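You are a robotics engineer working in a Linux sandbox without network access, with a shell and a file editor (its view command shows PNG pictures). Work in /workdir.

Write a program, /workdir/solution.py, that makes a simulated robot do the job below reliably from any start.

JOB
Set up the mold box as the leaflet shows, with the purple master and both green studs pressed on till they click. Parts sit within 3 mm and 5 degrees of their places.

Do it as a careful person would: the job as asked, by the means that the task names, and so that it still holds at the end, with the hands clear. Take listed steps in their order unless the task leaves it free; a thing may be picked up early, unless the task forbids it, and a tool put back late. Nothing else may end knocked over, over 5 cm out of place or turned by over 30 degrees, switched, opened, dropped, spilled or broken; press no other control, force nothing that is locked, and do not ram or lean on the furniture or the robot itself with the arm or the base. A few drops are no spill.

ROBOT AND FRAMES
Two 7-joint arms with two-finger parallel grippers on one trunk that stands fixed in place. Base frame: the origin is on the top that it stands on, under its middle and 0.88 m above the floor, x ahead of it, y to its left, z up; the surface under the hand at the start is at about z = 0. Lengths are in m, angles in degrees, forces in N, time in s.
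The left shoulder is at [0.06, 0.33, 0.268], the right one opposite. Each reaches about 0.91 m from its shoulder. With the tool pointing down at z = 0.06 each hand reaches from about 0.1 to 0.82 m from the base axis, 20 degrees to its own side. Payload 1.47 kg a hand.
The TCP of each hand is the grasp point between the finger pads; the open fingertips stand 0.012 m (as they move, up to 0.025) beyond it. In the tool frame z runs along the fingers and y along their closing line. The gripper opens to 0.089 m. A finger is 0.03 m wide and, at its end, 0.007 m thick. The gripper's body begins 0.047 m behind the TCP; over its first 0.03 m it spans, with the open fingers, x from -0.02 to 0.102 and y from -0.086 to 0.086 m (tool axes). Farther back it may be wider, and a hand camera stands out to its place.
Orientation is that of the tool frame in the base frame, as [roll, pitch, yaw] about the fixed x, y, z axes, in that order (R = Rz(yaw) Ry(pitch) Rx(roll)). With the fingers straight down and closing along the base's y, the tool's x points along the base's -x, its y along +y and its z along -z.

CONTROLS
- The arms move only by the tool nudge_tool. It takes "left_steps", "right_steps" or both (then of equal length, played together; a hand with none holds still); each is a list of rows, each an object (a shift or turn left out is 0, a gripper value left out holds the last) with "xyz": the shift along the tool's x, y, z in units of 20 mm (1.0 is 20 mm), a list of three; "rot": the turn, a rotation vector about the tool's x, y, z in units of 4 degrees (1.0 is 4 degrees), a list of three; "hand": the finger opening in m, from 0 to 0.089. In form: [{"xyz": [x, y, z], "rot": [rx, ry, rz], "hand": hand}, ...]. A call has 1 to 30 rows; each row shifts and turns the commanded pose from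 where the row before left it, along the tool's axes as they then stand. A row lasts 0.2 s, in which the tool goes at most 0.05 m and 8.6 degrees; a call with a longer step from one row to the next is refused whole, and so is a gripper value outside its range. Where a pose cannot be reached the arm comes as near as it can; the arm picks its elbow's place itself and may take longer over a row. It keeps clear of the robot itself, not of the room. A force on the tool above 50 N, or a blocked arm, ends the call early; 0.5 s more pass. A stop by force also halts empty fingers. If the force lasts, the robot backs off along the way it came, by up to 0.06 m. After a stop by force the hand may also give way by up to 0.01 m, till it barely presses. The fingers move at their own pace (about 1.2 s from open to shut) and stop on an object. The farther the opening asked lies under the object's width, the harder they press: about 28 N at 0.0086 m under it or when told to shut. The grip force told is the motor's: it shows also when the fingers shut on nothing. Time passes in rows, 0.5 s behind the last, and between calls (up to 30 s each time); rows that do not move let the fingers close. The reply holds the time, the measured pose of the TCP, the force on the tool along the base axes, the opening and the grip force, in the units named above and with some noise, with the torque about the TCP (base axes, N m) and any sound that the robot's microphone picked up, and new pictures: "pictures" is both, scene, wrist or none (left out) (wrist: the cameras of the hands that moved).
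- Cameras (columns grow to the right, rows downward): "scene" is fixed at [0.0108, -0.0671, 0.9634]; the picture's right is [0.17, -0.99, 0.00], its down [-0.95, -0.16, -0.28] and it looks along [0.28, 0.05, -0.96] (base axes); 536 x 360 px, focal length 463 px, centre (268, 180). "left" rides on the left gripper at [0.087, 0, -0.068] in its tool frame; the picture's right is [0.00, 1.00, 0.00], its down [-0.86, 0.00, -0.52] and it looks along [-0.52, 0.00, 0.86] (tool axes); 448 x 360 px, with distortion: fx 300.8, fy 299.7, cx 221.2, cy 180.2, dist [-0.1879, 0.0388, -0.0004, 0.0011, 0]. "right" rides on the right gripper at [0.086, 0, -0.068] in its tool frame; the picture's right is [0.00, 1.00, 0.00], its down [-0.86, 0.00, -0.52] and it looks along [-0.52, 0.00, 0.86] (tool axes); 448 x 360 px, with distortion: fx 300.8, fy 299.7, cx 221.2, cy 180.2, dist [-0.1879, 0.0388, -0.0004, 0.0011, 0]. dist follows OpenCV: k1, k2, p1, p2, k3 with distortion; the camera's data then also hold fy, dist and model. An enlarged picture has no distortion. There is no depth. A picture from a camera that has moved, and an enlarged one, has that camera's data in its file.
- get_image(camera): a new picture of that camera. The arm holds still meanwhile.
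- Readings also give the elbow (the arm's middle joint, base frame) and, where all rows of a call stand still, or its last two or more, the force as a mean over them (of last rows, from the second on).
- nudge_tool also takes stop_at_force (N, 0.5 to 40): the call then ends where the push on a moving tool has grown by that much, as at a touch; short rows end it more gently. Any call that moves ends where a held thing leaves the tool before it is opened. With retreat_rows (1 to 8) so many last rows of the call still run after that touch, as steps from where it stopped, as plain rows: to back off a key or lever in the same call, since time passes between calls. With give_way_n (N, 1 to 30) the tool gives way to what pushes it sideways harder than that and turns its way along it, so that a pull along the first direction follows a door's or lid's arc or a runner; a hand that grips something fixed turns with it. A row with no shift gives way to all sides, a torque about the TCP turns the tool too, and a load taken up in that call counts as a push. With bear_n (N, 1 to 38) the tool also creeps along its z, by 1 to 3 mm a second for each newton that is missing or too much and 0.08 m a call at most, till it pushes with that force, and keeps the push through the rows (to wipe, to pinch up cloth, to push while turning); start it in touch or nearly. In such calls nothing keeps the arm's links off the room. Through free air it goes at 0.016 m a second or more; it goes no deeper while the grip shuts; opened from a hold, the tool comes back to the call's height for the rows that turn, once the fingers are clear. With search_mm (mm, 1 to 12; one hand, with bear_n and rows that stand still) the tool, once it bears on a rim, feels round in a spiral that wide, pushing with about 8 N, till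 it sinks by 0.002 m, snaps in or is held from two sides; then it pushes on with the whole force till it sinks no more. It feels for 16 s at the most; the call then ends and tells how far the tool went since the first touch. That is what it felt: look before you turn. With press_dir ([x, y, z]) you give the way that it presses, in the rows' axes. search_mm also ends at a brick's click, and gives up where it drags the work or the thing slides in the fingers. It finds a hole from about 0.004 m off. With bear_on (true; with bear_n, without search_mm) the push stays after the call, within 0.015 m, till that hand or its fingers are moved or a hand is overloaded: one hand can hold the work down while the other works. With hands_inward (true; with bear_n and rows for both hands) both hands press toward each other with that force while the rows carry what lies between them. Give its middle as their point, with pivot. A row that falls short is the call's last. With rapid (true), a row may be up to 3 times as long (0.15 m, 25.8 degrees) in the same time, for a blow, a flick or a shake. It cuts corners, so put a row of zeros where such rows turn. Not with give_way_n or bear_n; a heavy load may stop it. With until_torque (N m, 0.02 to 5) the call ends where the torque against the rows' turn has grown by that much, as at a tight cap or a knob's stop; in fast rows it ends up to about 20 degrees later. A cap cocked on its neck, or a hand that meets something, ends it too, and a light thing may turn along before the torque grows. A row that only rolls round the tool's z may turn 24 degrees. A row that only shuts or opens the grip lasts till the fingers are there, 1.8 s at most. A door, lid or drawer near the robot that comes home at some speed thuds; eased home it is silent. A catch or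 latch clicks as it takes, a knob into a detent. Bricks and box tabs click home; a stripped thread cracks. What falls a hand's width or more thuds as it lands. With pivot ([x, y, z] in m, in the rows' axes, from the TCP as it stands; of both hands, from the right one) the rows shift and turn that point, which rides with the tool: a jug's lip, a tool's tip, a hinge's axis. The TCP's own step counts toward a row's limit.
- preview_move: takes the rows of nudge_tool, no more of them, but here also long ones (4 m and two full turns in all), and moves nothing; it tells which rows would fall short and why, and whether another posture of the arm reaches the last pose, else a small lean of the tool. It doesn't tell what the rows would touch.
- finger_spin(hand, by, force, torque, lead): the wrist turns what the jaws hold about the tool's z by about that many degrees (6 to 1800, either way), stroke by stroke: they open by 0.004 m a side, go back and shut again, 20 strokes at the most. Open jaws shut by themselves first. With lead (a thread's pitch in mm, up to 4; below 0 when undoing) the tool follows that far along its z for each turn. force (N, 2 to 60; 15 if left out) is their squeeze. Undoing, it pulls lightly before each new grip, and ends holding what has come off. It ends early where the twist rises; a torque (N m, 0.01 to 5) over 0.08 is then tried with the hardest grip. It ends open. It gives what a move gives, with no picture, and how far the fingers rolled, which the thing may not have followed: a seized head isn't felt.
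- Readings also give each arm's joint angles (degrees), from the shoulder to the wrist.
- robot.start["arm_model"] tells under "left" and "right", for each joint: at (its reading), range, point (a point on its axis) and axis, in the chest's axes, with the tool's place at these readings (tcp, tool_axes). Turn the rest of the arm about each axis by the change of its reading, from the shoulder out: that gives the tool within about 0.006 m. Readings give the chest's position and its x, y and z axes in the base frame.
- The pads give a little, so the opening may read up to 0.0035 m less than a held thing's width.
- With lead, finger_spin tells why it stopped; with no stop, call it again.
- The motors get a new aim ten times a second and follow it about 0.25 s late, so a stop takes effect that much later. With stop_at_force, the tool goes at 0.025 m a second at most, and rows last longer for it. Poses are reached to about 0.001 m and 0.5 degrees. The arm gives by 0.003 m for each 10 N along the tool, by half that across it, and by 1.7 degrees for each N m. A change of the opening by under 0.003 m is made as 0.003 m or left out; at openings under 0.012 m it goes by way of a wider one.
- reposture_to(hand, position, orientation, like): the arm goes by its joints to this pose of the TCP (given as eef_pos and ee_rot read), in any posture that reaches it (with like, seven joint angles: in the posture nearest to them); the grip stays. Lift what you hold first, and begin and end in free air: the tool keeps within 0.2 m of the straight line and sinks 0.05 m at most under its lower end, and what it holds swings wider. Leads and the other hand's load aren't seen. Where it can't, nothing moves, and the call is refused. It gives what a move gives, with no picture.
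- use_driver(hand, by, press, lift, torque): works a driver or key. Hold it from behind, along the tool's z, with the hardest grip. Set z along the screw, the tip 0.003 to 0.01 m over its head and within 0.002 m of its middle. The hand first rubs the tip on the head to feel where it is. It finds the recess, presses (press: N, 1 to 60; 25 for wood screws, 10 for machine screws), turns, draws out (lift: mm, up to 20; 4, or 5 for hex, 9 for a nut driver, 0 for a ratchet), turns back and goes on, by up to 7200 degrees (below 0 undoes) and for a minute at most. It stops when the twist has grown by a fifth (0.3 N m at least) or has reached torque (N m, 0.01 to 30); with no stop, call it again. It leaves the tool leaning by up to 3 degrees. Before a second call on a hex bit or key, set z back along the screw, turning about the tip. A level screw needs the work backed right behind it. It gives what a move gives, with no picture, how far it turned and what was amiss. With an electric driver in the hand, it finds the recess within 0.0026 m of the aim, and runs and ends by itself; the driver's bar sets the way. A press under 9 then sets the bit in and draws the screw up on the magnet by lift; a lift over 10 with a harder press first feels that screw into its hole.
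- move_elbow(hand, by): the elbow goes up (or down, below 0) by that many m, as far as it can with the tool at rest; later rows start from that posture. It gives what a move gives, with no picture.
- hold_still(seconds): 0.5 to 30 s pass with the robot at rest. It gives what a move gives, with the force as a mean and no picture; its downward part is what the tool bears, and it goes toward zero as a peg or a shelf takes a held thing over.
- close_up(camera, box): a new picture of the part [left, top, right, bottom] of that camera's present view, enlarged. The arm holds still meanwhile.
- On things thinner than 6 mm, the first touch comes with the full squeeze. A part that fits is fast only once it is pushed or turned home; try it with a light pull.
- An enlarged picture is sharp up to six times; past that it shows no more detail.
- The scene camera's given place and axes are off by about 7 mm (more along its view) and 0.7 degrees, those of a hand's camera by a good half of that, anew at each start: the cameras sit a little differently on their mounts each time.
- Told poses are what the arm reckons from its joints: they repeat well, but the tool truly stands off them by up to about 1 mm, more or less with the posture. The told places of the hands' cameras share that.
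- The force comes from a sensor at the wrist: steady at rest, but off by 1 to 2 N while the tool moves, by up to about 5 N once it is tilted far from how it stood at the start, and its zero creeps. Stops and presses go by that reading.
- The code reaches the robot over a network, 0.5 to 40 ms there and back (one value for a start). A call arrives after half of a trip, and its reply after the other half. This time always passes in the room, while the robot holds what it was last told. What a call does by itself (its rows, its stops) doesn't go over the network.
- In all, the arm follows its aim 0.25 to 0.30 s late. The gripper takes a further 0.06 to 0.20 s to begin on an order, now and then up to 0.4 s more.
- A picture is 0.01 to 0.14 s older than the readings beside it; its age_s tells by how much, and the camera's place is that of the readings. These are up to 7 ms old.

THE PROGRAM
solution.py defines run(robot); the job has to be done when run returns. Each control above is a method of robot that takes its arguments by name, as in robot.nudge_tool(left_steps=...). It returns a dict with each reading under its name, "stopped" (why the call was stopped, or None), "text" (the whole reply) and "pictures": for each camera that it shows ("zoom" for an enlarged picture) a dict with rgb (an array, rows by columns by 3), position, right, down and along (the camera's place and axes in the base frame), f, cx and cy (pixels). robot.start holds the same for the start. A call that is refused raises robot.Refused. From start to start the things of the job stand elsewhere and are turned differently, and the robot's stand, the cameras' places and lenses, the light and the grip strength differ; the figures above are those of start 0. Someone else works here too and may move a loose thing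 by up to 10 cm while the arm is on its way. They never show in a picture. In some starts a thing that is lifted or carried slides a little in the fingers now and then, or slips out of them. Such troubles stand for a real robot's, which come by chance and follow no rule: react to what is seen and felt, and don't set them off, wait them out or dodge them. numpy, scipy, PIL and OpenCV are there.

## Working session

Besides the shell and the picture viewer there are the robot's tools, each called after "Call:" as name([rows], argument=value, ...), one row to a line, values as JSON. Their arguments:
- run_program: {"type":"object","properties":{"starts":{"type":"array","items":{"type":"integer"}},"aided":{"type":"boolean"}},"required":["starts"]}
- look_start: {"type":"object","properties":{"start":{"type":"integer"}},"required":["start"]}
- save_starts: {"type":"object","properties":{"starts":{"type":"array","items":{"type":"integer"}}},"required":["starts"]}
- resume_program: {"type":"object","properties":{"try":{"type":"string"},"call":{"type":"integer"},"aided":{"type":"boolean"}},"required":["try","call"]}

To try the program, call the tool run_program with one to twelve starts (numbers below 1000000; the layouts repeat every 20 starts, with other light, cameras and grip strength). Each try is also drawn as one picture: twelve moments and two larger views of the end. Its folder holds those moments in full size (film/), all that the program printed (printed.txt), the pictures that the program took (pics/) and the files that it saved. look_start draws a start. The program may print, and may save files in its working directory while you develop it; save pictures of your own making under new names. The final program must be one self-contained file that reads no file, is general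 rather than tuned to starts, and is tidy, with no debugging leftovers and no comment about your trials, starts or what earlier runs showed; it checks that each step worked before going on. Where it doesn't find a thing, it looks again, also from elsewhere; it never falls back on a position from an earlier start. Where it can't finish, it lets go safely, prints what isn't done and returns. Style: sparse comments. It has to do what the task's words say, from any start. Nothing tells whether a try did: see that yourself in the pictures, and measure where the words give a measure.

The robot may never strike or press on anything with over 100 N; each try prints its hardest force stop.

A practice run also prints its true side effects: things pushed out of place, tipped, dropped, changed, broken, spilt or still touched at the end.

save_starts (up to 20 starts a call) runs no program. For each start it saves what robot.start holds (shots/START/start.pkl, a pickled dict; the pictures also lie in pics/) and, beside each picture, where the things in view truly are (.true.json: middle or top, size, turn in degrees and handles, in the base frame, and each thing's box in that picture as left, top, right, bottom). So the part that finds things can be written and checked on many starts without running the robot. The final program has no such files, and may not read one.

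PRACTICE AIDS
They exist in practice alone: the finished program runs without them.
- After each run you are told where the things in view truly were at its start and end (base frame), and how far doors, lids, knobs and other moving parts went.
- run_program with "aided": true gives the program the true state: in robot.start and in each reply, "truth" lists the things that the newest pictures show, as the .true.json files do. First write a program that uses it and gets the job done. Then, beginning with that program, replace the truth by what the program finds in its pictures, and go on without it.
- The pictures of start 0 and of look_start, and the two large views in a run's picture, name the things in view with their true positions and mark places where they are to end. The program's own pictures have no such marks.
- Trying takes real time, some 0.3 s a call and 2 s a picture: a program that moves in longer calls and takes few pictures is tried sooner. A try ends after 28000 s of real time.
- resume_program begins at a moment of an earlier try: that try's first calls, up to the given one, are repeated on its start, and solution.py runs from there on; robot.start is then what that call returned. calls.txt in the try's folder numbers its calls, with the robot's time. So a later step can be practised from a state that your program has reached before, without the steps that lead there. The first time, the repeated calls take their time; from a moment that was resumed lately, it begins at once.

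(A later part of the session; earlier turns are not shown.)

Call:
run_program(starts=[1,2,4,7], aided=true)

```text
start 1: the program ran to its end; ended at 178 s after 161 calls; force stops 0; side effects: none; picture: runs/016_start1/film.png
truly, at the start (base frame, m): grooved base middle [0.275, 0.113, 0.022], turned -92.0 degrees; blue wall middle [0.247, 0.369, 0.036], turned -2.0 degrees; orange wall middle [0.268, -0.082, 0.036], turned -2.0 degrees; blue wall middle [0.246, 0.309, 0.036], turned -2.0 degrees; orange wall middle [0.267, -0.142, 0.036], turned -2.0 degrees; paperweight master middle [0.192, -0.037, 0.023], turned -143.0 degrees; locating stud middle [0.176, 0.275, 0.016], turned 134.0 degrees; locating stud middle [0.244, -0.014, 0.016], turned 36.0 degrees; paint shaker rubber cup middle [0.453, 0.33, 0.082], slid to -0.0 (shut 0.0, open 0.004); mold box leaflet middle [0.491, 0.039, 0.133], turned -91.0 degrees; paint shaker plug middle [0.673, 0.25, 0.24], turned -90.0 degrees; paint shaker middle [0.453, 0.33, 0.035], turned -90.0 degrees; ultraviolet lamp middle [0.418, -0.32, 0.048], turned -90.0 degrees; resin stirrer plug middle [0.673, 0.45, 0.24], turned -90.0 degrees; ultraviolet lamp start button middle [0.368, -0.385, 0.1], slid to -0.0 (shut 0.0, open 0.003); ultraviolet lamp tray middle [0.375, -0.32, 0.019], slid to 0.0 (shut 0.0, open 0.13)
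truly, at the end (base frame, m): grooved base middle [0.275, 0.113, 0.022], turned -92.0 degrees; blue wall middle [0.247, 0.369, 0.036], turned -2.0 degrees; orange wall middle [0.268, -0.082, 0.036], turned -2.0 degrees; blue wall middle [0.246, 0.309, 0.036], turned -2.0 degrees; orange wall middle [0.267, -0.142, 0.036], turned -2.0 degrees; paperweight master middle [0.275, 0.113, 0.041], turned -128.0 degrees; locating stud middle [0.177, 0.276, 0.016], turned 45.0 degrees; locating stud middle [0.25, 0.139, 0.036], turned -117.0 degrees; mold making board middle [0.26, 0.113, 0.01], turned -92.0 degrees; paint shaker rubber cup middle [0.453, 0.33, 0.082], slid to -0.0 (shut 0.0, open 0.004); paint shaker middle [0.453, 0.33, 0.035], turned -90.0 degrees; resin stirrer paddle middle [0.348, 0.55, 0.184], turned to 0.0 degrees (shut 0.0, open 360.0); solvent pad middle [0.218, 0.56, 0.012], turned -90.0 degrees; mold box leaflet middle [0.491, 0.039, 0.133], turned -91.0 degrees; resin stirrer middle [0.383, 0.55, 0.185], turned -90.0 degrees; paint shaker cord middle [0.627, 0.267, 0.062]
truly, parts that move: paint shaker rubber cup slides from 0 (shut) to 4 (open) mm: -0 at the start, -0 to -0 on the way, -0 at the end; ultraviolet lamp start button slides from 0 (shut) to 3 (open) mm: -0 at the start, -0 to -0 on the way, -0 at the end; ultraviolet lamp tray slides from 0 (shut) to 130 (open) mm: 0 at the start, 0 to 0 on the way, 0 at the end; resin stirrer power switch turns from 0 (shut) to 40 (open) degrees: -0 at the start, -0 to -0 on the way, -0 at the end; resin stirrer paddle turns from 0 (shut) to 360 (open) degrees: 0 at the start, 0 to 0 on the way, 0 at the end
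Not done: too many setbacks
END calls 161 views 31 cpu 6

start 2: the program ran to its end; ended at 158 s after 120 calls; force stops 0; side effects: none; picture: runs/016_start2/film.png
truly, at the start (base frame, m): grooved base middle [0.198, -0.1, 0.022], turned -94.0 degrees; blue wall middle [0.265, 0.248, 0.036], turned 0.0 degrees; orange wall middle [0.299, -0.202, 0.036], turned 0.0 degrees; blue wall middle [0.265, 0.188, 0.036], turned 0.0 degrees; orange wall middle [0.299, -0.262, 0.036], turned 0.0 degrees; paperweight master middle [0.209, 0.135, 0.023], turned 123.0 degrees; ultraviolet lamp start button middle [0.368, -0.485, 0.1], slid to -0.0 (shut 0.0, open 0.003); mold box leaflet middle [0.508, -0.079, 0.133], turned -90.0 degrees; ultraviolet lamp middle [0.418, -0.42, 0.048], turned -90.0 degrees; paint shaker plug middle [0.673, 0.15, 0.24], turned -90.0 degrees; ultraviolet lamp plug middle [0.672, -0.52, 0.24], turned -90.0 degrees; ultraviolet lamp tray middle [0.375, -0.42, 0.019], slid to 0.0 (shut 0.0, open 0.13); coaster mold middle [0.382, -0.66, 0.01], turned -180.0 degrees; felt wiping block middle [0.523, -0.62, 0.017], turned -90.0 degrees; resin pendant middle [0.233, -0.62, 0.004], turned 180.0 degrees; ultraviolet lamp cord middle [0.625, -0.497, 0.061]
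truly, at the end (base frame, m): grooved base middle [0.23, -0.1, 0.022], turned -95.0 degrees; blue wall middle [0.265, 0.248, 0.036], turned 0.0 degrees; orange wall middle [0.3, -0.202, 0.036], turned 0.0 degrees; blue wall middle [0.265, 0.188, 0.036], turned 0.0 degrees; orange wall middle [0.3, -0.262, 0.036], turned 0.0 degrees; paperweight master middle [0.23, -0.1, 0.041], turned 78.0 degrees; locating stud middle [0.213, 0.051, 0.016], turned 148.0 degrees; locating stud middle [0.304, -0.134, 0.016], turned 147.0 degrees; mold making board middle [0.286, -0.007, 0.01], turned -90.0 degrees; resin stirrer head middle [0.396, 0.45, 0.299], slid to 0.0 (shut 0.0, open 0.11); mold box leaflet middle [0.508, -0.079, 0.133], turned -90.0 degrees; resin stirrer paddle middle [0.348, 0.45, 0.184], turned to 0.0 degrees (shut 0.0, open 360.0); ultraviolet lamp tray middle [0.375, -0.42, 0.019], slid to 0.0 (shut 0.0, open 0.13); ultraviolet lamp middle [0.418, -0.42, 0.048], turned -90.0 degrees; paint shaker rubber cup middle [0.453, 0.23, 0.082], slid to -0.0 (shut 0.0, open 0.004); paint shaker middle [0.453, 0.23, 0.035], turned -90.0 degrees
truly, parts that move: ultraviolet lamp start button slides from 0 (shut) to 3 (open) mm: -0 at the start, -0 to -0 on the way, -0 at the end; ultraviolet lamp tray slides from 0 (shut) to 130 (open) mm: 0 at the start, 0 to 0 on the way, 0 at the end; paint shaker rubber cup slides from 0 (shut) to 4 (open) mm: -0 at the start, -0 to -0 on the way, -0 at the end; resin stirrer head slides from 0 (shut) to 110 (open) mm: 0 at the start, 0 to 0 on the way, 0 at the end; resin stirrer paddle turns from 0 (shut) to 360 (open) degrees: 0 at the start, 0 to 0 on the way, 0 at the end; resin stirrer power switch turns from 0 (shut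) to 40 (open) degrees: -0 at the start, -0 to -0 on the way, -0 at the end; resin bench first stack first drawer slides from 0 (shut) to 380 (open) mm: 0 at the start, 0 to 0 on the way, 0 at the end
Not done: too many setbacks
END calls 120 views 40 cpu 6

start 4: the program ran to its end; ended at 204 s after 155 calls; force stops 0; side effects: none; picture: runs/016_start4/film.png
truly, at the start (base frame, m): grooved base middle [0.145, -0.1, 0.022], turned -9.0 degrees; blue wall middle [0.215, 0.245, 0.036], turned 0.0 degrees; orange wall middle [0.249, -0.205, 0.036], turned 0.0 degrees; blue wall middle [0.215, 0.185, 0.036], turned 0.0 degrees; orange wall middle [0.249, -0.265, 0.036], turned 0.0 degrees; paperweight master middle [0.126, 0.047, 0.02], turned 34.0 degrees; locating stud middle [0.26, -0.173, 0.016], turned 124.0 degrees; locating stud middle [0.329, -0.148, 0.016], turned 125.0 degrees; mold box leaflet middle [0.486, -0.079, 0.133], turned -90.0 degrees; ultraviolet lamp start button middle [0.318, -0.485, 0.1], slid to -0.0 (shut 0.0, open 0.003); ultraviolet lamp plug middle [0.622, -0.52, 0.24], turned -90.0 degrees; ultraviolet lamp middle [0.368, -0.42, 0.048], turned -90.0 degrees; paint shaker rubber cup middle [0.403, 0.23, 0.082], slid to -0.0 (shut 0.0, open 0.004); mold making board middle [0.235, -0.01, 0.01], turned -90.0 degrees; paint shaker cord middle [0.577, 0.167, 0.062]; paint shaker middle [0.403, 0.23, 0.035], turned -90.0 degrees
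truly, at the end (base frame, m): grooved base middle [0.178, -0.099, 0.022], turned -13.0 degrees; blue wall middle [0.216, 0.245, 0.036], turned 0.0 degrees; orange wall middle [0.25, -0.205, 0.036], turned 0.0 degrees; blue wall middle [0.216, 0.185, 0.036], turned 0.0 degrees; orange wall middle [0.25, -0.265, 0.036], turned 0.0 degrees; paperweight master middle [0.126, 0.047, 0.02], turned 34.0 degrees; locating stud middle [0.261, -0.173, 0.016], turned 124.0 degrees; locating stud middle [0.33, -0.148, 0.016], turned 125.0 degrees; mold making board middle [0.236, -0.01, 0.01], turned -90.0 degrees; paint shaker rubber cup middle [0.403, 0.23, 0.082], slid to -0.0 (shut 0.0, open 0.004); paint shaker middle [0.403, 0.23, 0.035], turned -90.0 degrees; mold box leaflet middle [0.486, -0.079, 0.133], turned -90.0 degrees; ultraviolet lamp start button middle [0.318, -0.485, 0.1], slid to -0.0 (shut 0.0, open 0.003); ultraviolet lamp middle [0.368, -0.42, 0.048], turned -90.0 degrees; ultraviolet lamp plug middle [0.622, -0.52, 0.24], turned -90.0 degrees; ultraviolet lamp tray middle [0.325, -0.42, 0.019], slid to 0.0 (shut 0.0, open 0.13)
truly, parts that move: ultraviolet lamp start button slides from 0 (shut) to 3 (open) mm: -0 at the start, -0 to -0 on the way, -0 at the end; paint shaker rubber cup slides from 0 (shut) to 4 (open) mm: -0 at the start, -0 to -0 on the way, -0 at the end; ultraviolet lamp tray slides from 0 (shut) to 130 (open) mm: 0 at the start, 0 to 0 on the way, 0 at the end; resin stirrer paddle turns from 0 (shut) to 360 (open) degrees: 0 at the start, 0 to 0 on the way, 0 at the end; resin stirrer head slides from 0 (shut) to 110 (open) mm: 0 at the start, 0 to 0 on the way, 0 at the end; resin stirrer power switch turns from 0 (shut) to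 40 (open) degrees: -0 at the start, -0 to -0 on the way, -0 at the end
Not done: too many setbacks
END calls 155 views 55 cpu 9

start 7: the program ran to its end; ended at 343 s after 246 calls; force stops 0; side effects: mb low0 is still touched; picture: runs/016_start7/film.png
truly, at the start (base frame, m): grooved base middle [0.3, -0.01, 0.022], turned -90.0 degrees; blue wall middle [0.265, 0.245, 0.036], turned 0.0 degrees; orange wall middle [0.299, -0.205, 0.036], turned 0.0 degrees; blue wall middle [0.265, 0.185, 0.036], turned 0.0 degrees; orange wall middle [0.299, -0.265, 0.036], turned 0.0 degrees; paperweight master middle [0.224, -0.155, 0.023], turned -79.0 degrees; locating stud middle [0.163, 0.195, 0.007], turned -111.0 degrees; locating stud middle [0.334, -0.103, 0.016], turned -49.0 degrees; paint shaker plug middle [0.673, 0.15, 0.24], turned -90.0 degrees; paint shaker rubber cup middle [0.453, 0.23, 0.082], slid to -0.0 (shut 0.0, open 0.004); mold box leaflet middle [0.517, -0.073, 0.133], turned -88.0 degrees; paint shaker middle [0.453, 0.23, 0.035], turned -90.0 degrees; paint shaker cord middle [0.627, 0.167, 0.062]; mold making board middle [0.285, -0.01, 0.01], turned -90.0 degrees; ultraviolet lamp middle [0.418, -0.42, 0.048], turned -90.0 degrees; ultraviolet lamp start button middle [0.368, -0.485, 0.1], slid to -0.0 (shut 0.0, open 0.003)
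truly, at the end (base frame, m): grooved base middle [0.3, -0.01, 0.022], turned -90.0 degrees; blue wall middle [0.342, -0.014, 0.115], turned -90.0 degrees; orange wall middle [0.299, -0.205, 0.036], turned 0.0 degrees; blue wall middle [0.26, -0.011, 0.048], turned -90.0 degrees; orange wall middle [0.299, -0.265, 0.036], turned 0.0 degrees; paperweight master middle [0.3, -0.01, 0.041], turned -61.0 degrees; locating stud middle [0.326, -0.036, 0.036], turned 14.0 degrees; locating stud middle [0.275, 0.015, 0.036], turned 130.0 degrees; mold making board middle [0.285, -0.01, 0.01], turned -90.0 degrees; mold box leaflet middle [0.517, -0.073, 0.133], turned -88.0 degrees; resin stirrer head middle [0.396, 0.45, 0.299], slid to 0.0 (shut 0.0, open 0.11); paint shaker rubber cup middle [0.453, 0.23, 0.082], slid to -0.0 (shut 0.0, open 0.004); resin stirrer paddle middle [0.348, 0.45, 0.184], turned to 0.0 degrees (shut 0.0, open 360.0); paint shaker middle [0.453, 0.23, 0.035], turned -90.0 degrees; paint shaker cord middle [0.627, 0.167, 0.062]; paint shaker plug middle [0.673, 0.15, 0.24], turned -90.0 degrees
truly, parts that move: paint shaker rubber cup slides from 0 (shut) to 4 (open) mm: -0 at the start, -0 to -0 on the way, -0 at the end; ultraviolet lamp start button slides from 0 (shut) to 3 (open) mm: -0 at the start, -0 to -0 on the way, -0 at the end; ultraviolet lamp tray slides from 0 (shut) to 130 (open) mm: 0 at the start, 0 to 0 on the way, 0 at the end; resin stirrer power switch turns from 0 (shut) to 40 (open) degrees: -0 at the start, -0 to -0 on the way, -0 at the end; resin bench first stack first drawer slides from 0 (shut) to 380 (open) mm: 0 at the start, 0 to 0 on the way, 0 at the end; resin stirrer paddle turns from 0 (shut) to 360 (open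) degrees: 0 at the start, 0 to 0 on the way, 0 at the end; resin stirrer head slides from 0 (shut) to 110 (open) mm: 0 at the start, 0 to 0 on the way, 0 at the end
Not done: holding
END calls 246 views 50 cpu 7
```

```bash
cd /workdir/runs; for n in 1 2 4; do echo "== $n"; grep -v -E '^    fits|shade|touch' 016_start$n/log.txt | cut -c1-230 | uniq | head -42; done; echo == 7; cut -c1-200 016_start7/log.txt | tail -42
```

```text
== 1
STEP #0 find_board [] t=0 cpu=0
STEP #9 calibrate [] t=11 cpu=1
calibrated left [-4.   2.1  5.1] [-0.01  0.43 -0.24] 0.13 [4, 4, 4, 4, 4, 4] err [-0.8  0.6 -0. ] true [0.275, 0.113, 0.022] yaw -92 tilt 0
STEP #24 calibrate [] t=32 cpu=1
calibrated right [-3.3  0.6  4.8] [-0.24 -0.08  0.22] 0.17 [4, 4, 4, 4, 4, 4] err [-0.3 -0.1  0. ] true [0.275, 0.113, 0.022] yaw -92 tilt 0
STEP #40 find_parts [] t=53 cpu=2
survey board [0.2602 0.1133] -1.5 base [0.2747 0.1129 0.027 ] [('master', '[-0.6  1.7  0. ] t'), ('stud', '[ 0.3 -0.5  2. ] t'), ('stud', '[0.8 1.1 2. ] true'), ('blue', '[-2.4 -0.9 -0. ] t'), ('blue', '[-2.7  3.5 -0. ] t'), ('ora
STEP #47 fit_on_pin ['master', (0, 0)] t=62 cpu=2
  inspect left master [ 0.1913 -0.036   0.023 ] tilt 0 az -0 | err [-0.7  1.   0. ] true [0.192, -0.037, 0.023] yaw -143 tilt 0
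  refine 0.29 n48 master [ 0.191  -0.0363  0.023 ] tilt 0 az 0 | err [-1.   0.7  0. ] true [0.192, -0.037, 0.023] yaw -143 tilt 0
  picked #59 left head -105 w 0.0375 in_hand [ 0.0004 -0.      0.0226] q [ 38.  -9.  32. 142.   6.  46. -39.]
  base [0.2745 0.1136 0.0269] 178.5 0.05 [3] err [-0.5  0.6 -0.1] true [0.275, 0.113, 0.022] yaw -92 tilt 0
  HELD master true-exp(tool) [-0.3  0.4 -0.3] tilt 0 exp 0 w 0.0375 gf 27.9
  let go #65 [0.2749 0.1138 0.0648] part [0.2749 0.1134 0.0422] head -90 q [ 26. -14.  21. 162.   9.  31. -51.]
      #71 nudge_tool ['heard: snap']
STEP #72 fit_on_pin ['stud', (0.025, -0.025)] t=100 cpu=3
  inspect left stud [ 0.2447 -0.0146  0.016 ] tilt 90 az 38 | err [-0.3  0.4  0. ] true [0.245, -0.015, 0.016] yaw -53 tilt 90
  refine 0.05 n48 stud [ 0.245  -0.0142  0.016 ] tilt 90 az 37 | err [-0.   0.8  0. ] true [0.245, -0.015, 0.016] yaw -53 tilt 90
  picked #84 left head 37 w 0.014 in_hand [-0.0054  0.      0.0203] q [ 34.  -6.  27. 143.   4.  43.  95.]
  let go #88 [0.267  0.0999 0.0759] part [0.2761 0.1157 0.0655] head 60 q [ 82.  32.  -3. 123. -38.  94. 163.]
  inspect left stud [0.273  0.1128 0.064 ] tilt 0 az 0 | err [-1.   0.8  0. ] true [0.274, 0.112, 0.064] yaw -119 tilt 0
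  refine 0.27 n48 stud [0.2733 0.1127 0.064 ] tilt 0 az 0 | err [-0.7  0.7  0. ] true [0.274, 0.112, 0.064] yaw -119 tilt 0
  picked #102 left head -45 w 0.0135 in_hand [0.0033 0.     0.0189] q [ 94. -35. -51. 157. -34.  52.  27.]
  base [0.275  0.1136 0.0267] 178.5 0.04 [4] err [ 0.   0.6 -0.3] true [0.275, 0.113, 0.022] yaw -92 tilt 0
  HELD stud true-exp(tool) [ 0.8  0.5 -0.7] tilt 0 exp 0 w 0.0135 gf 27.9
  let go #109 [0.2478 0.1423 0.0542] part [0.2502 0.1399 0.0353] head -47 q [ 87. -26. -51. 168. -38.  35.  24.]
STEP #111 fit_on_pin ['stud', (-0.025, 0.025)] t=160 cpu=4
      #115 REFUSED reposture_to was refused: it found no way there; nothing moved {'hand': 'right', 'position': [0.177, 0.276, 0.125], 'orientation': [-180.0, 0.0, -135.0], 'like': [59.153, 36.873, 26.234, 86.433, -17.692, 60.836,
      #117 REFUSED reposture_to was refused: it found no way there; nothing moved {'hand': 'right', 'position': [0.177, 0.276, 0.125], 'orientation': [180.0, 0.0, -120.0], 'like': [54.75, 38.45, 32.395, 86.17, -22.205, 61.871, -14
      #121 REFUSED reposture_to was refused: it found no way there; nothing moved {'hand': 'right', 'position': [0.174, 0.276, 0.125], 'orientation': [180.0, 0.0, 90.0], 'like': [80.45, 33.83, -1.398, 87.267, 0.9, 58.918, -11.197]
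      #122 REFUSED reposture_to was refused: it found no way there; nothing moved {'hand': 'right', 'position': [0.174, 0.276, 0.125], 'orientation': [180.0, 0.0, 75.0], 'like': [82.519, 33.886, -4.056, 87.258, 2.629, 58.953, 2.77
      #123 REFUSED reposture_to was refused: it found no way there; nothing moved {'hand': 'right', 'position': [0.174, 0.276, 0.125], 'orientation': [180.0, 0.0, 60.0], 'like': [84.579, 33.998, -6.708, 87.24, 4.36, 59.022, 16.74]
      #124 REFUSED reposture_to was refused: it found no way there; nothing moved {'hand': 'right', 'position': [0.174, 0.276, 0.125], 'orientation': [180.0, 0.0, 45.0], 'like': [86.636, 34.166, -9.363, 87.211, 6.102, 59.126, 30.7
      #126 REFUSED reposture_to was refused: it found no way there; nothing moved {'hand': 'right', 'position': [0.174, 0.276, 0.125], 'orientation': [180.0, 0.0, 30.0], 'like': [88.68, 34.392, -12.014, 87.173, 7.853, 59.265, 44.6
Setback: reposture_to was refused: it found no way there; nothing moved
      #127 REFUSED reposture_to was refused: it found no way there; nothing moved {'hand': 'right', 'position': [0.174, 0.276, 0.125], 'orientation': [180.0, 0.0, 90.0], 'like': [83.47, 33.931, -5.281, 87.251, 3.428, 58.98, -12.70
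      #128 REFUSED reposture_to was refused: it found no way there; nothing moved {'hand': 'right', 'position': [0.174, 0.276, 0.125], 'orientation': [180.0, 0.0, 75.0], 'like': [85.169, 34.04, -7.47, 87.233, 4.859, 59.047, 1.443]
      #129 REFUSED reposture_to was refused: it found no way there; nothing moved {'hand': 'right', 'position': [0.174, 0.276, 0.125], 'orientation': [180.0, 0.0, 60.0], 'like': [86.839, 34.185, -9.627, 87.209, 6.275, 59.137, 15.6
      #130 REFUSED reposture_to was refused: it found no way there; nothing moved {'hand': 'right', 'position': [0.174, 0.276, 0.125], 'orientation': [180.0, 0.0, 45.0], 'like': [88.58, 34.378, -11.884, 87.176, 7.767, 59.257, 29.7
      #131 REFUSED reposture_to was refused: it found no way there; nothing moved {'hand': 'right', 'position': [0.174, 0.276, 0.125], 'orientation': [180.0, 0.0, 30.0], 'like': [90.34, 34.618, -14.177, 87.136, 9.293, 59.406, 43.8
Setback: reposture_to was refused: it found no way there; nothing moved
      #132 REFUSED reposture_to was refused: it found no way there; nothing moved {'hand': 'right', 'position': [0.174, 0.276, 0.125], 'orientation': [180.0, 0.0, 90.0], 'like': [83.47, 33.931, -5.281, 87.251, 3.428, 58.98, -12.70
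== 2
STEP #0 find_board [] t=0 cpu=0
STEP #11 calibrate [] t=14 cpu=1
calibrated left [-0.7  2.   8.2] [-0.06 -0.08 -0.41] 0.16 [4, 4, 4, 4, 4, 4] err [ 0.4  0.1 -0. ] true [0.198, -0.1, 0.022] yaw -94 tilt 0
STEP #28 calibrate [] t=43 cpu=2
calibrated right [ 1.7 -2.  -0. ] [-0.03  0.33  0.17] 0.09 [4, 4, 4, 4, 4, 4] err [-1.  -0.1  0. ] true [0.198, -0.1, 0.022] yaw -94 tilt 0
STEP #43 find_parts [] t=63 cpu=2
survey board [ 0.285 -0.007] 0.0 base [ 0.197  -0.1001  0.027 ] [('stud', '[-2.9 -0.   2. ] t'), ('orange', '[-1.4 -1.4 -0. ] t'), ('master', '[-2.4 -2.4  0. ] t'), ('stud', '[-2.7 -2.   2. ] t'), ('blue', '[ 0.8  1.4 -0. ] t'), (
STEP #48 fit_on_pin ['master', (0, 0)] t=71 cpu=2
  base [ 0.1985 -0.0994  0.0271] 176.2 0.03 [4] err [0.5 0.6 0.1] true [0.198, -0.1, 0.022] yaw -94 tilt 0
  base [ 0.2308 -0.0993  0.0271] 175.1 0.03 [4] err [0.8 0.7 0.1] true [0.23, -0.1, 0.022] yaw -95 tilt 0
  inspect left master [0.21   0.1349 0.023 ] tilt 0 az -0 | err [ 1.  -0.1  0. ] true [0.209, 0.135, 0.023] yaw 123 tilt 0
  refine 0.14 n48 master [0.2098 0.1351 0.023 ] tilt 0 az 0 | err [0.8 0.1 0. ] true [0.209, 0.135, 0.023] yaw 123 tilt 0
  picked #72 left head -75 w 0.0376 in_hand [-0.0002 -0.      0.0222] q [ 18. -48.  36. 166.  31.  60. -48.]
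  base [ 0.2308 -0.0992  0.0268] 175.2 0.04 [3] err [ 0.8  0.8 -0.2] true [0.23, -0.1, 0.022] yaw -95 tilt 0
  HELD master true-exp(tool) [ 0.9  0.3 -0.1] tilt 0 exp 0 w 0.0376 gf 26.7
  let go #79 [ 0.2311 -0.0997  0.0645] part [ 0.2312 -0.0995  0.0423] head -120 q [ 34.  17.  34. 129. -15.  38. -41.]
      #84 nudge_tool ['heard: snap']
STEP #85 fit_on_pin ['stud', (0.025, -0.025)] t=125 cpu=3
  inspect right stud [ 0.3034 -0.1333  0.016 ] tilt 90 az 57 | err [-0.6  0.7  0. ] true [0.304, -0.134, 0.016] yaw 147 tilt 90
Setback: out of reach
  inspect right stud [ 0.3033 -0.1332  0.016 ] tilt 90 az 57 | err [-0.7  0.8  0. ] true [0.304, -0.134, 0.016] yaw 147 tilt 90
Setback: out of reach
  inspect right stud [ 0.3036 -0.1334  0.016 ] tilt 90 az 57 | err [-0.4  0.6  0. ] true [0.304, -0.134, 0.016] yaw 147 tilt 90
Setback: out of reach
  inspect right stud [ 0.3036 -0.1332  0.016 ] tilt 90 az 57 | err [-0.4  0.8  0. ] true [0.304, -0.134, 0.016] yaw 147 tilt 90
Setback: out of reach
  inspect right stud [ 0.3035 -0.1333  0.016 ] tilt 90 az 57 | err [-0.5  0.7  0. ] true [0.304, -0.134, 0.016] yaw 147 tilt 90
Setback: out of reach
  inspect right stud [ 0.3034 -0.1333  0.016 ] tilt 90 az 57 | err [-0.6  0.7  0. ] true [0.304, -0.134, 0.016] yaw 147 tilt 90
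Setback: out of reach
  inspect right stud [ 0.3033 -0.1332  0.016 ] tilt 90 az 57 | err [-0.7  0.8  0. ] true [0.304, -0.134, 0.016] yaw 147 tilt 90
Setback: out of reach
  inspect right stud [ 0.3034 -0.1333  0.016 ] tilt 90 az 57 | err [-0.6  0.7  0. ] true [0.304, -0.134, 0.016] yaw 147 tilt 90
Setback: out of reach
Not done: too many setbacks
END calls 120 views 40 cpu 6
== 4
STEP #0 find_board [] t=0 cpu=0
STEP #14 calibrate [] t=24 cpu=1
calibrated left [ 2.4  0.7 -2. ] [ 0.2   0.32 -0.46] 0.10 [4, 4, 4, 4, 4, 4] err [ 0.1 -1.4 -0. ] true [0.145, -0.1, 0.022] yaw -9 tilt 0
STEP #30 calibrate [] t=47 cpu=2
Setback: the base moved while it was measured
calibrated right [ 0.2  0.  -4.9] [-0.12  0.44  0.2 ] 0.68 [4, 4, 4, 4, 4, 4] err [ 2.8 -0.2 -0. ] true [0.145, -0.1, 0.022] yaw -9 tilt 0
STEP #92 find_parts [] t=121 cpu=5
survey board [ 0.237 -0.01 ] 0.0 base [ 0.1478 -0.1002  0.027 ] [('master', '[  4.  -13.3   3. '), ('stud', '[-0.7  1.6  2. ] t'), ('stud', '[1.4 2.5 2. ] true'), ('orange', '[ 1.1 -3.9 -0. ] t'), ('orange', '[ 2.5  2.2 -0. ] t'),
STEP #97 fit_on_pin ['master', (0, 0)] t=129 cpu=5
  base [ 0.1451 -0.1013  0.027 ] -99.3 0.04 [4] err [ 0.1 -1.3  0. ] true [0.145, -0.1, 0.022] yaw -9 tilt 0
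  base [ 0.1758 -0.1012  0.0268] -102.6 0.03 [4] err [ 0.8 -1.2 -0.2] true [0.175, -0.1, 0.022] yaw -13 tilt 0
  inspect left master [0.1261 0.0453 0.0199] tilt 21 az 177 | err [ 0.1 -1.7 -0.1] true [0.126, 0.047, 0.02] yaw 34 tilt 23
Setback: out of reach
  base [ 0.1756 -0.101   0.0271] -102.6 0.02 [4] err [ 0.6 -1.   0.1] true [0.175, -0.1, 0.022] yaw -13 tilt 0
  base [ 0.1788 -0.1009  0.027 ] -102.9 0.03 [4] err [ 0.8 -1.9 -0. ] true [0.178, -0.099, 0.022] yaw -13 tilt 0
  inspect left master [0.126  0.0455 0.02  ] tilt 22 az 178 | err [ 0.  -1.5  0. ] true [0.126, 0.047, 0.02] yaw 34 tilt 22
Setback: out of reach
  inspect left master [0.1261 0.0455 0.0201] tilt 22 az 179 | err [ 0.1 -1.5  0.1] true [0.126, 0.047, 0.02] yaw 34 tilt 22
Setback: out of reach
  inspect left master [0.1259 0.0453 0.0199] tilt 21 az 179 | err [-0.1 -1.7 -0.1] true [0.126, 0.047, 0.02] yaw 34 tilt 22
Setback: out of reach
  inspect left master [0.1263 0.0453 0.0199] tilt 21 az 177 | err [ 0.3 -1.7 -0.1] true [0.126, 0.047, 0.02] yaw 34 tilt 22
Setback: out of reach
  inspect left master [0.1262 0.0455 0.0201] tilt 22 az -179 | err [ 0.2 -1.5  0.1] true [0.126, 0.047, 0.02] yaw 34 tilt 22
Setback: out of reach
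  inspect left master [0.1262 0.0451 0.0204] tilt 23 az 173 | err [ 0.2 -1.9  0.4] true [0.126, 0.047, 0.02] yaw 34 tilt 22
Setback: out of reach
  inspect left master [0.1262 0.0454 0.0201] tilt 22 az 179 | err [ 0.2 -1.6  0.1] true [0.126, 0.047, 0.02] yaw 34 tilt 22
Setback: out of reach
Not done: too many setbacks
END calls 155 views 55 cpu 9
== 7
  picked #163 right head 135 w 0.0137 in_hand [ 0.0028 -0.      0.0186] q [ 21.  -5.  31. 141.   4.  43. -85.]
  base [ 0.3012 -0.0106  0.0267] 179.7 0.02 [4] err [ 1.2 -0.6 -0.3] true [0.3, -0.01, 0.022] yaw -90 tilt 0
  HELD stud true-exp(tool) [-0.6 -0.4 -0.1] tilt 0 exp 0 w 0.0137 gf 28.2
      #169 touch 5 at [ 0.4 -0.   9.5]
      #170 nudge_tool ['the right tool went since the first touch: [-0.0005, -0.0002, -0.0054]', 'heard: snap', 'stopped in row 3 (right hand): it sank and bears again, or is held from two sides; the 
  let go #170 [ 0.3279 -0.0377  0.0546] part [ 0.326  -0.0357  0.036 ] head 135 q [ 19.   6.  28. 144.  -5.  31. -84.]
STEP #172 fit_wall ['blue', (0.04, 0, 90)] t=249 cpu=7
  refine 1.28 n48 blue [0.2639 0.1859 0.036 ] tilt 0 az 179 | err [-1.1  0.9 -0. ] true [0.265, 0.185, 0.036] yaw 0 tilt 0
  refine 0.35 n48 blue [0.2624 0.1854 0.036 ] tilt 0 az 180 | err [-2.6  0.4 -0. ] true [0.265, 0.185, 0.036] yaw 0 tilt 0
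  picked #181 right head 180 w 0.0061 in_hand [0.0002 0.     0.0278] q [ 33.  26.  41. 103. -20.  58. -98.]
  base [ 0.3007 -0.0101  0.0274] 179.9 0.06 [4] err [ 0.7 -0.1  0.4] true [0.3, -0.01, 0.022] yaw -90 tilt 0
  HELD blue true-exp(tool) [-1.5  0.7 -0.3] tilt 0 exp 0 w 0.0061 gf 27.1
      #188 touch 7 at [-0.1  0.3  4.5]
  let go #188 [ 0.2606 -0.0099  0.0757] part [ 0.2606 -0.0097  0.0479] head 90 q [ 22.  -2.  36. 147.   2.  34. -33.]
  base [ 0.3002 -0.0111  0.0269] 179.7 0.02 [4] err [ 0.2 -1.1 -0.1] true [0.3, -0.01, 0.022] yaw -90 tilt 0
   seated blue err [ 0.2  0.1 -0.1] true [0.26, -0.011, 0.048] yaw -90 tilt 0
STEP #191 fit_wall ['blue', (-0.04, 0, 90)] t=274 cpu=7
  refine 1.19 n48 blue [0.2627 0.2434 0.036 ] tilt 0 az 0 | err [-2.3 -1.6 -0. ] true [0.265, 0.245, 0.036] yaw 0 tilt 0
  refine 0.22 n48 blue [0.2621 0.2446 0.036 ] tilt 0 az -0 | err [-2.9 -0.4 -0. ] true [0.265, 0.245, 0.036] yaw 0 tilt 0
  picked #206 right head 180 w 0.0061 in_hand [ 0.0001 -0.      0.028 ] q [  57.   32.   17.   88.  -10.   62. -103.]
  base [ 0.3003 -0.0101  0.027 ] 179.7 0.00 [2] err [ 0.3 -0.1  0. ] true [0.3, -0.01, 0.022] yaw -90 tilt 0
  HELD blue true-exp(tool) [-2.5  0.   4.6] tilt 0 exp 0 w 0.0061 gf 27.3
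      #213 touch 7 at [-0.4 -0.2  9.5]
      #215 touch 7 at [-0.5 -0.   9.1]
      #217 touch 7 at [-0.   0.5  9. ]
      #219 touch 7 at [0.7 0.4 8.9]
      #221 touch 7 at [0.7 0.4 9. ]
      #223 touch 7 at [0.2 0.4 9.1]
      #225 touch 7 at [ 0.4 -0.3  9.2]
      #227 touch 7 at [-0.8  0.1  9.1]
      #229 touch 7 at [-0.7 -0.   9.6]
      #231 touch 7 at [0.2 0.3 9. ]
      #233 touch 7 at [0.5 0.2 9. ]
      #235 touch 7 at [ 0.8 -0.1  9.2]
      #237 touch 7 at [1.5 0.3 9.1]
      #239 touch 7 at [0.8 0.  9.1]
      #241 touch 7 at [-0.   0.2  9.1]
      #243 touch 7 at [-0.3  0.4  9. ]
      #245 touch 7 at [-0.8  0.8  9.1]
Setback: the blue wall did not go into its groove
Not done: holding
END calls 246 views 50 cpu 7
```

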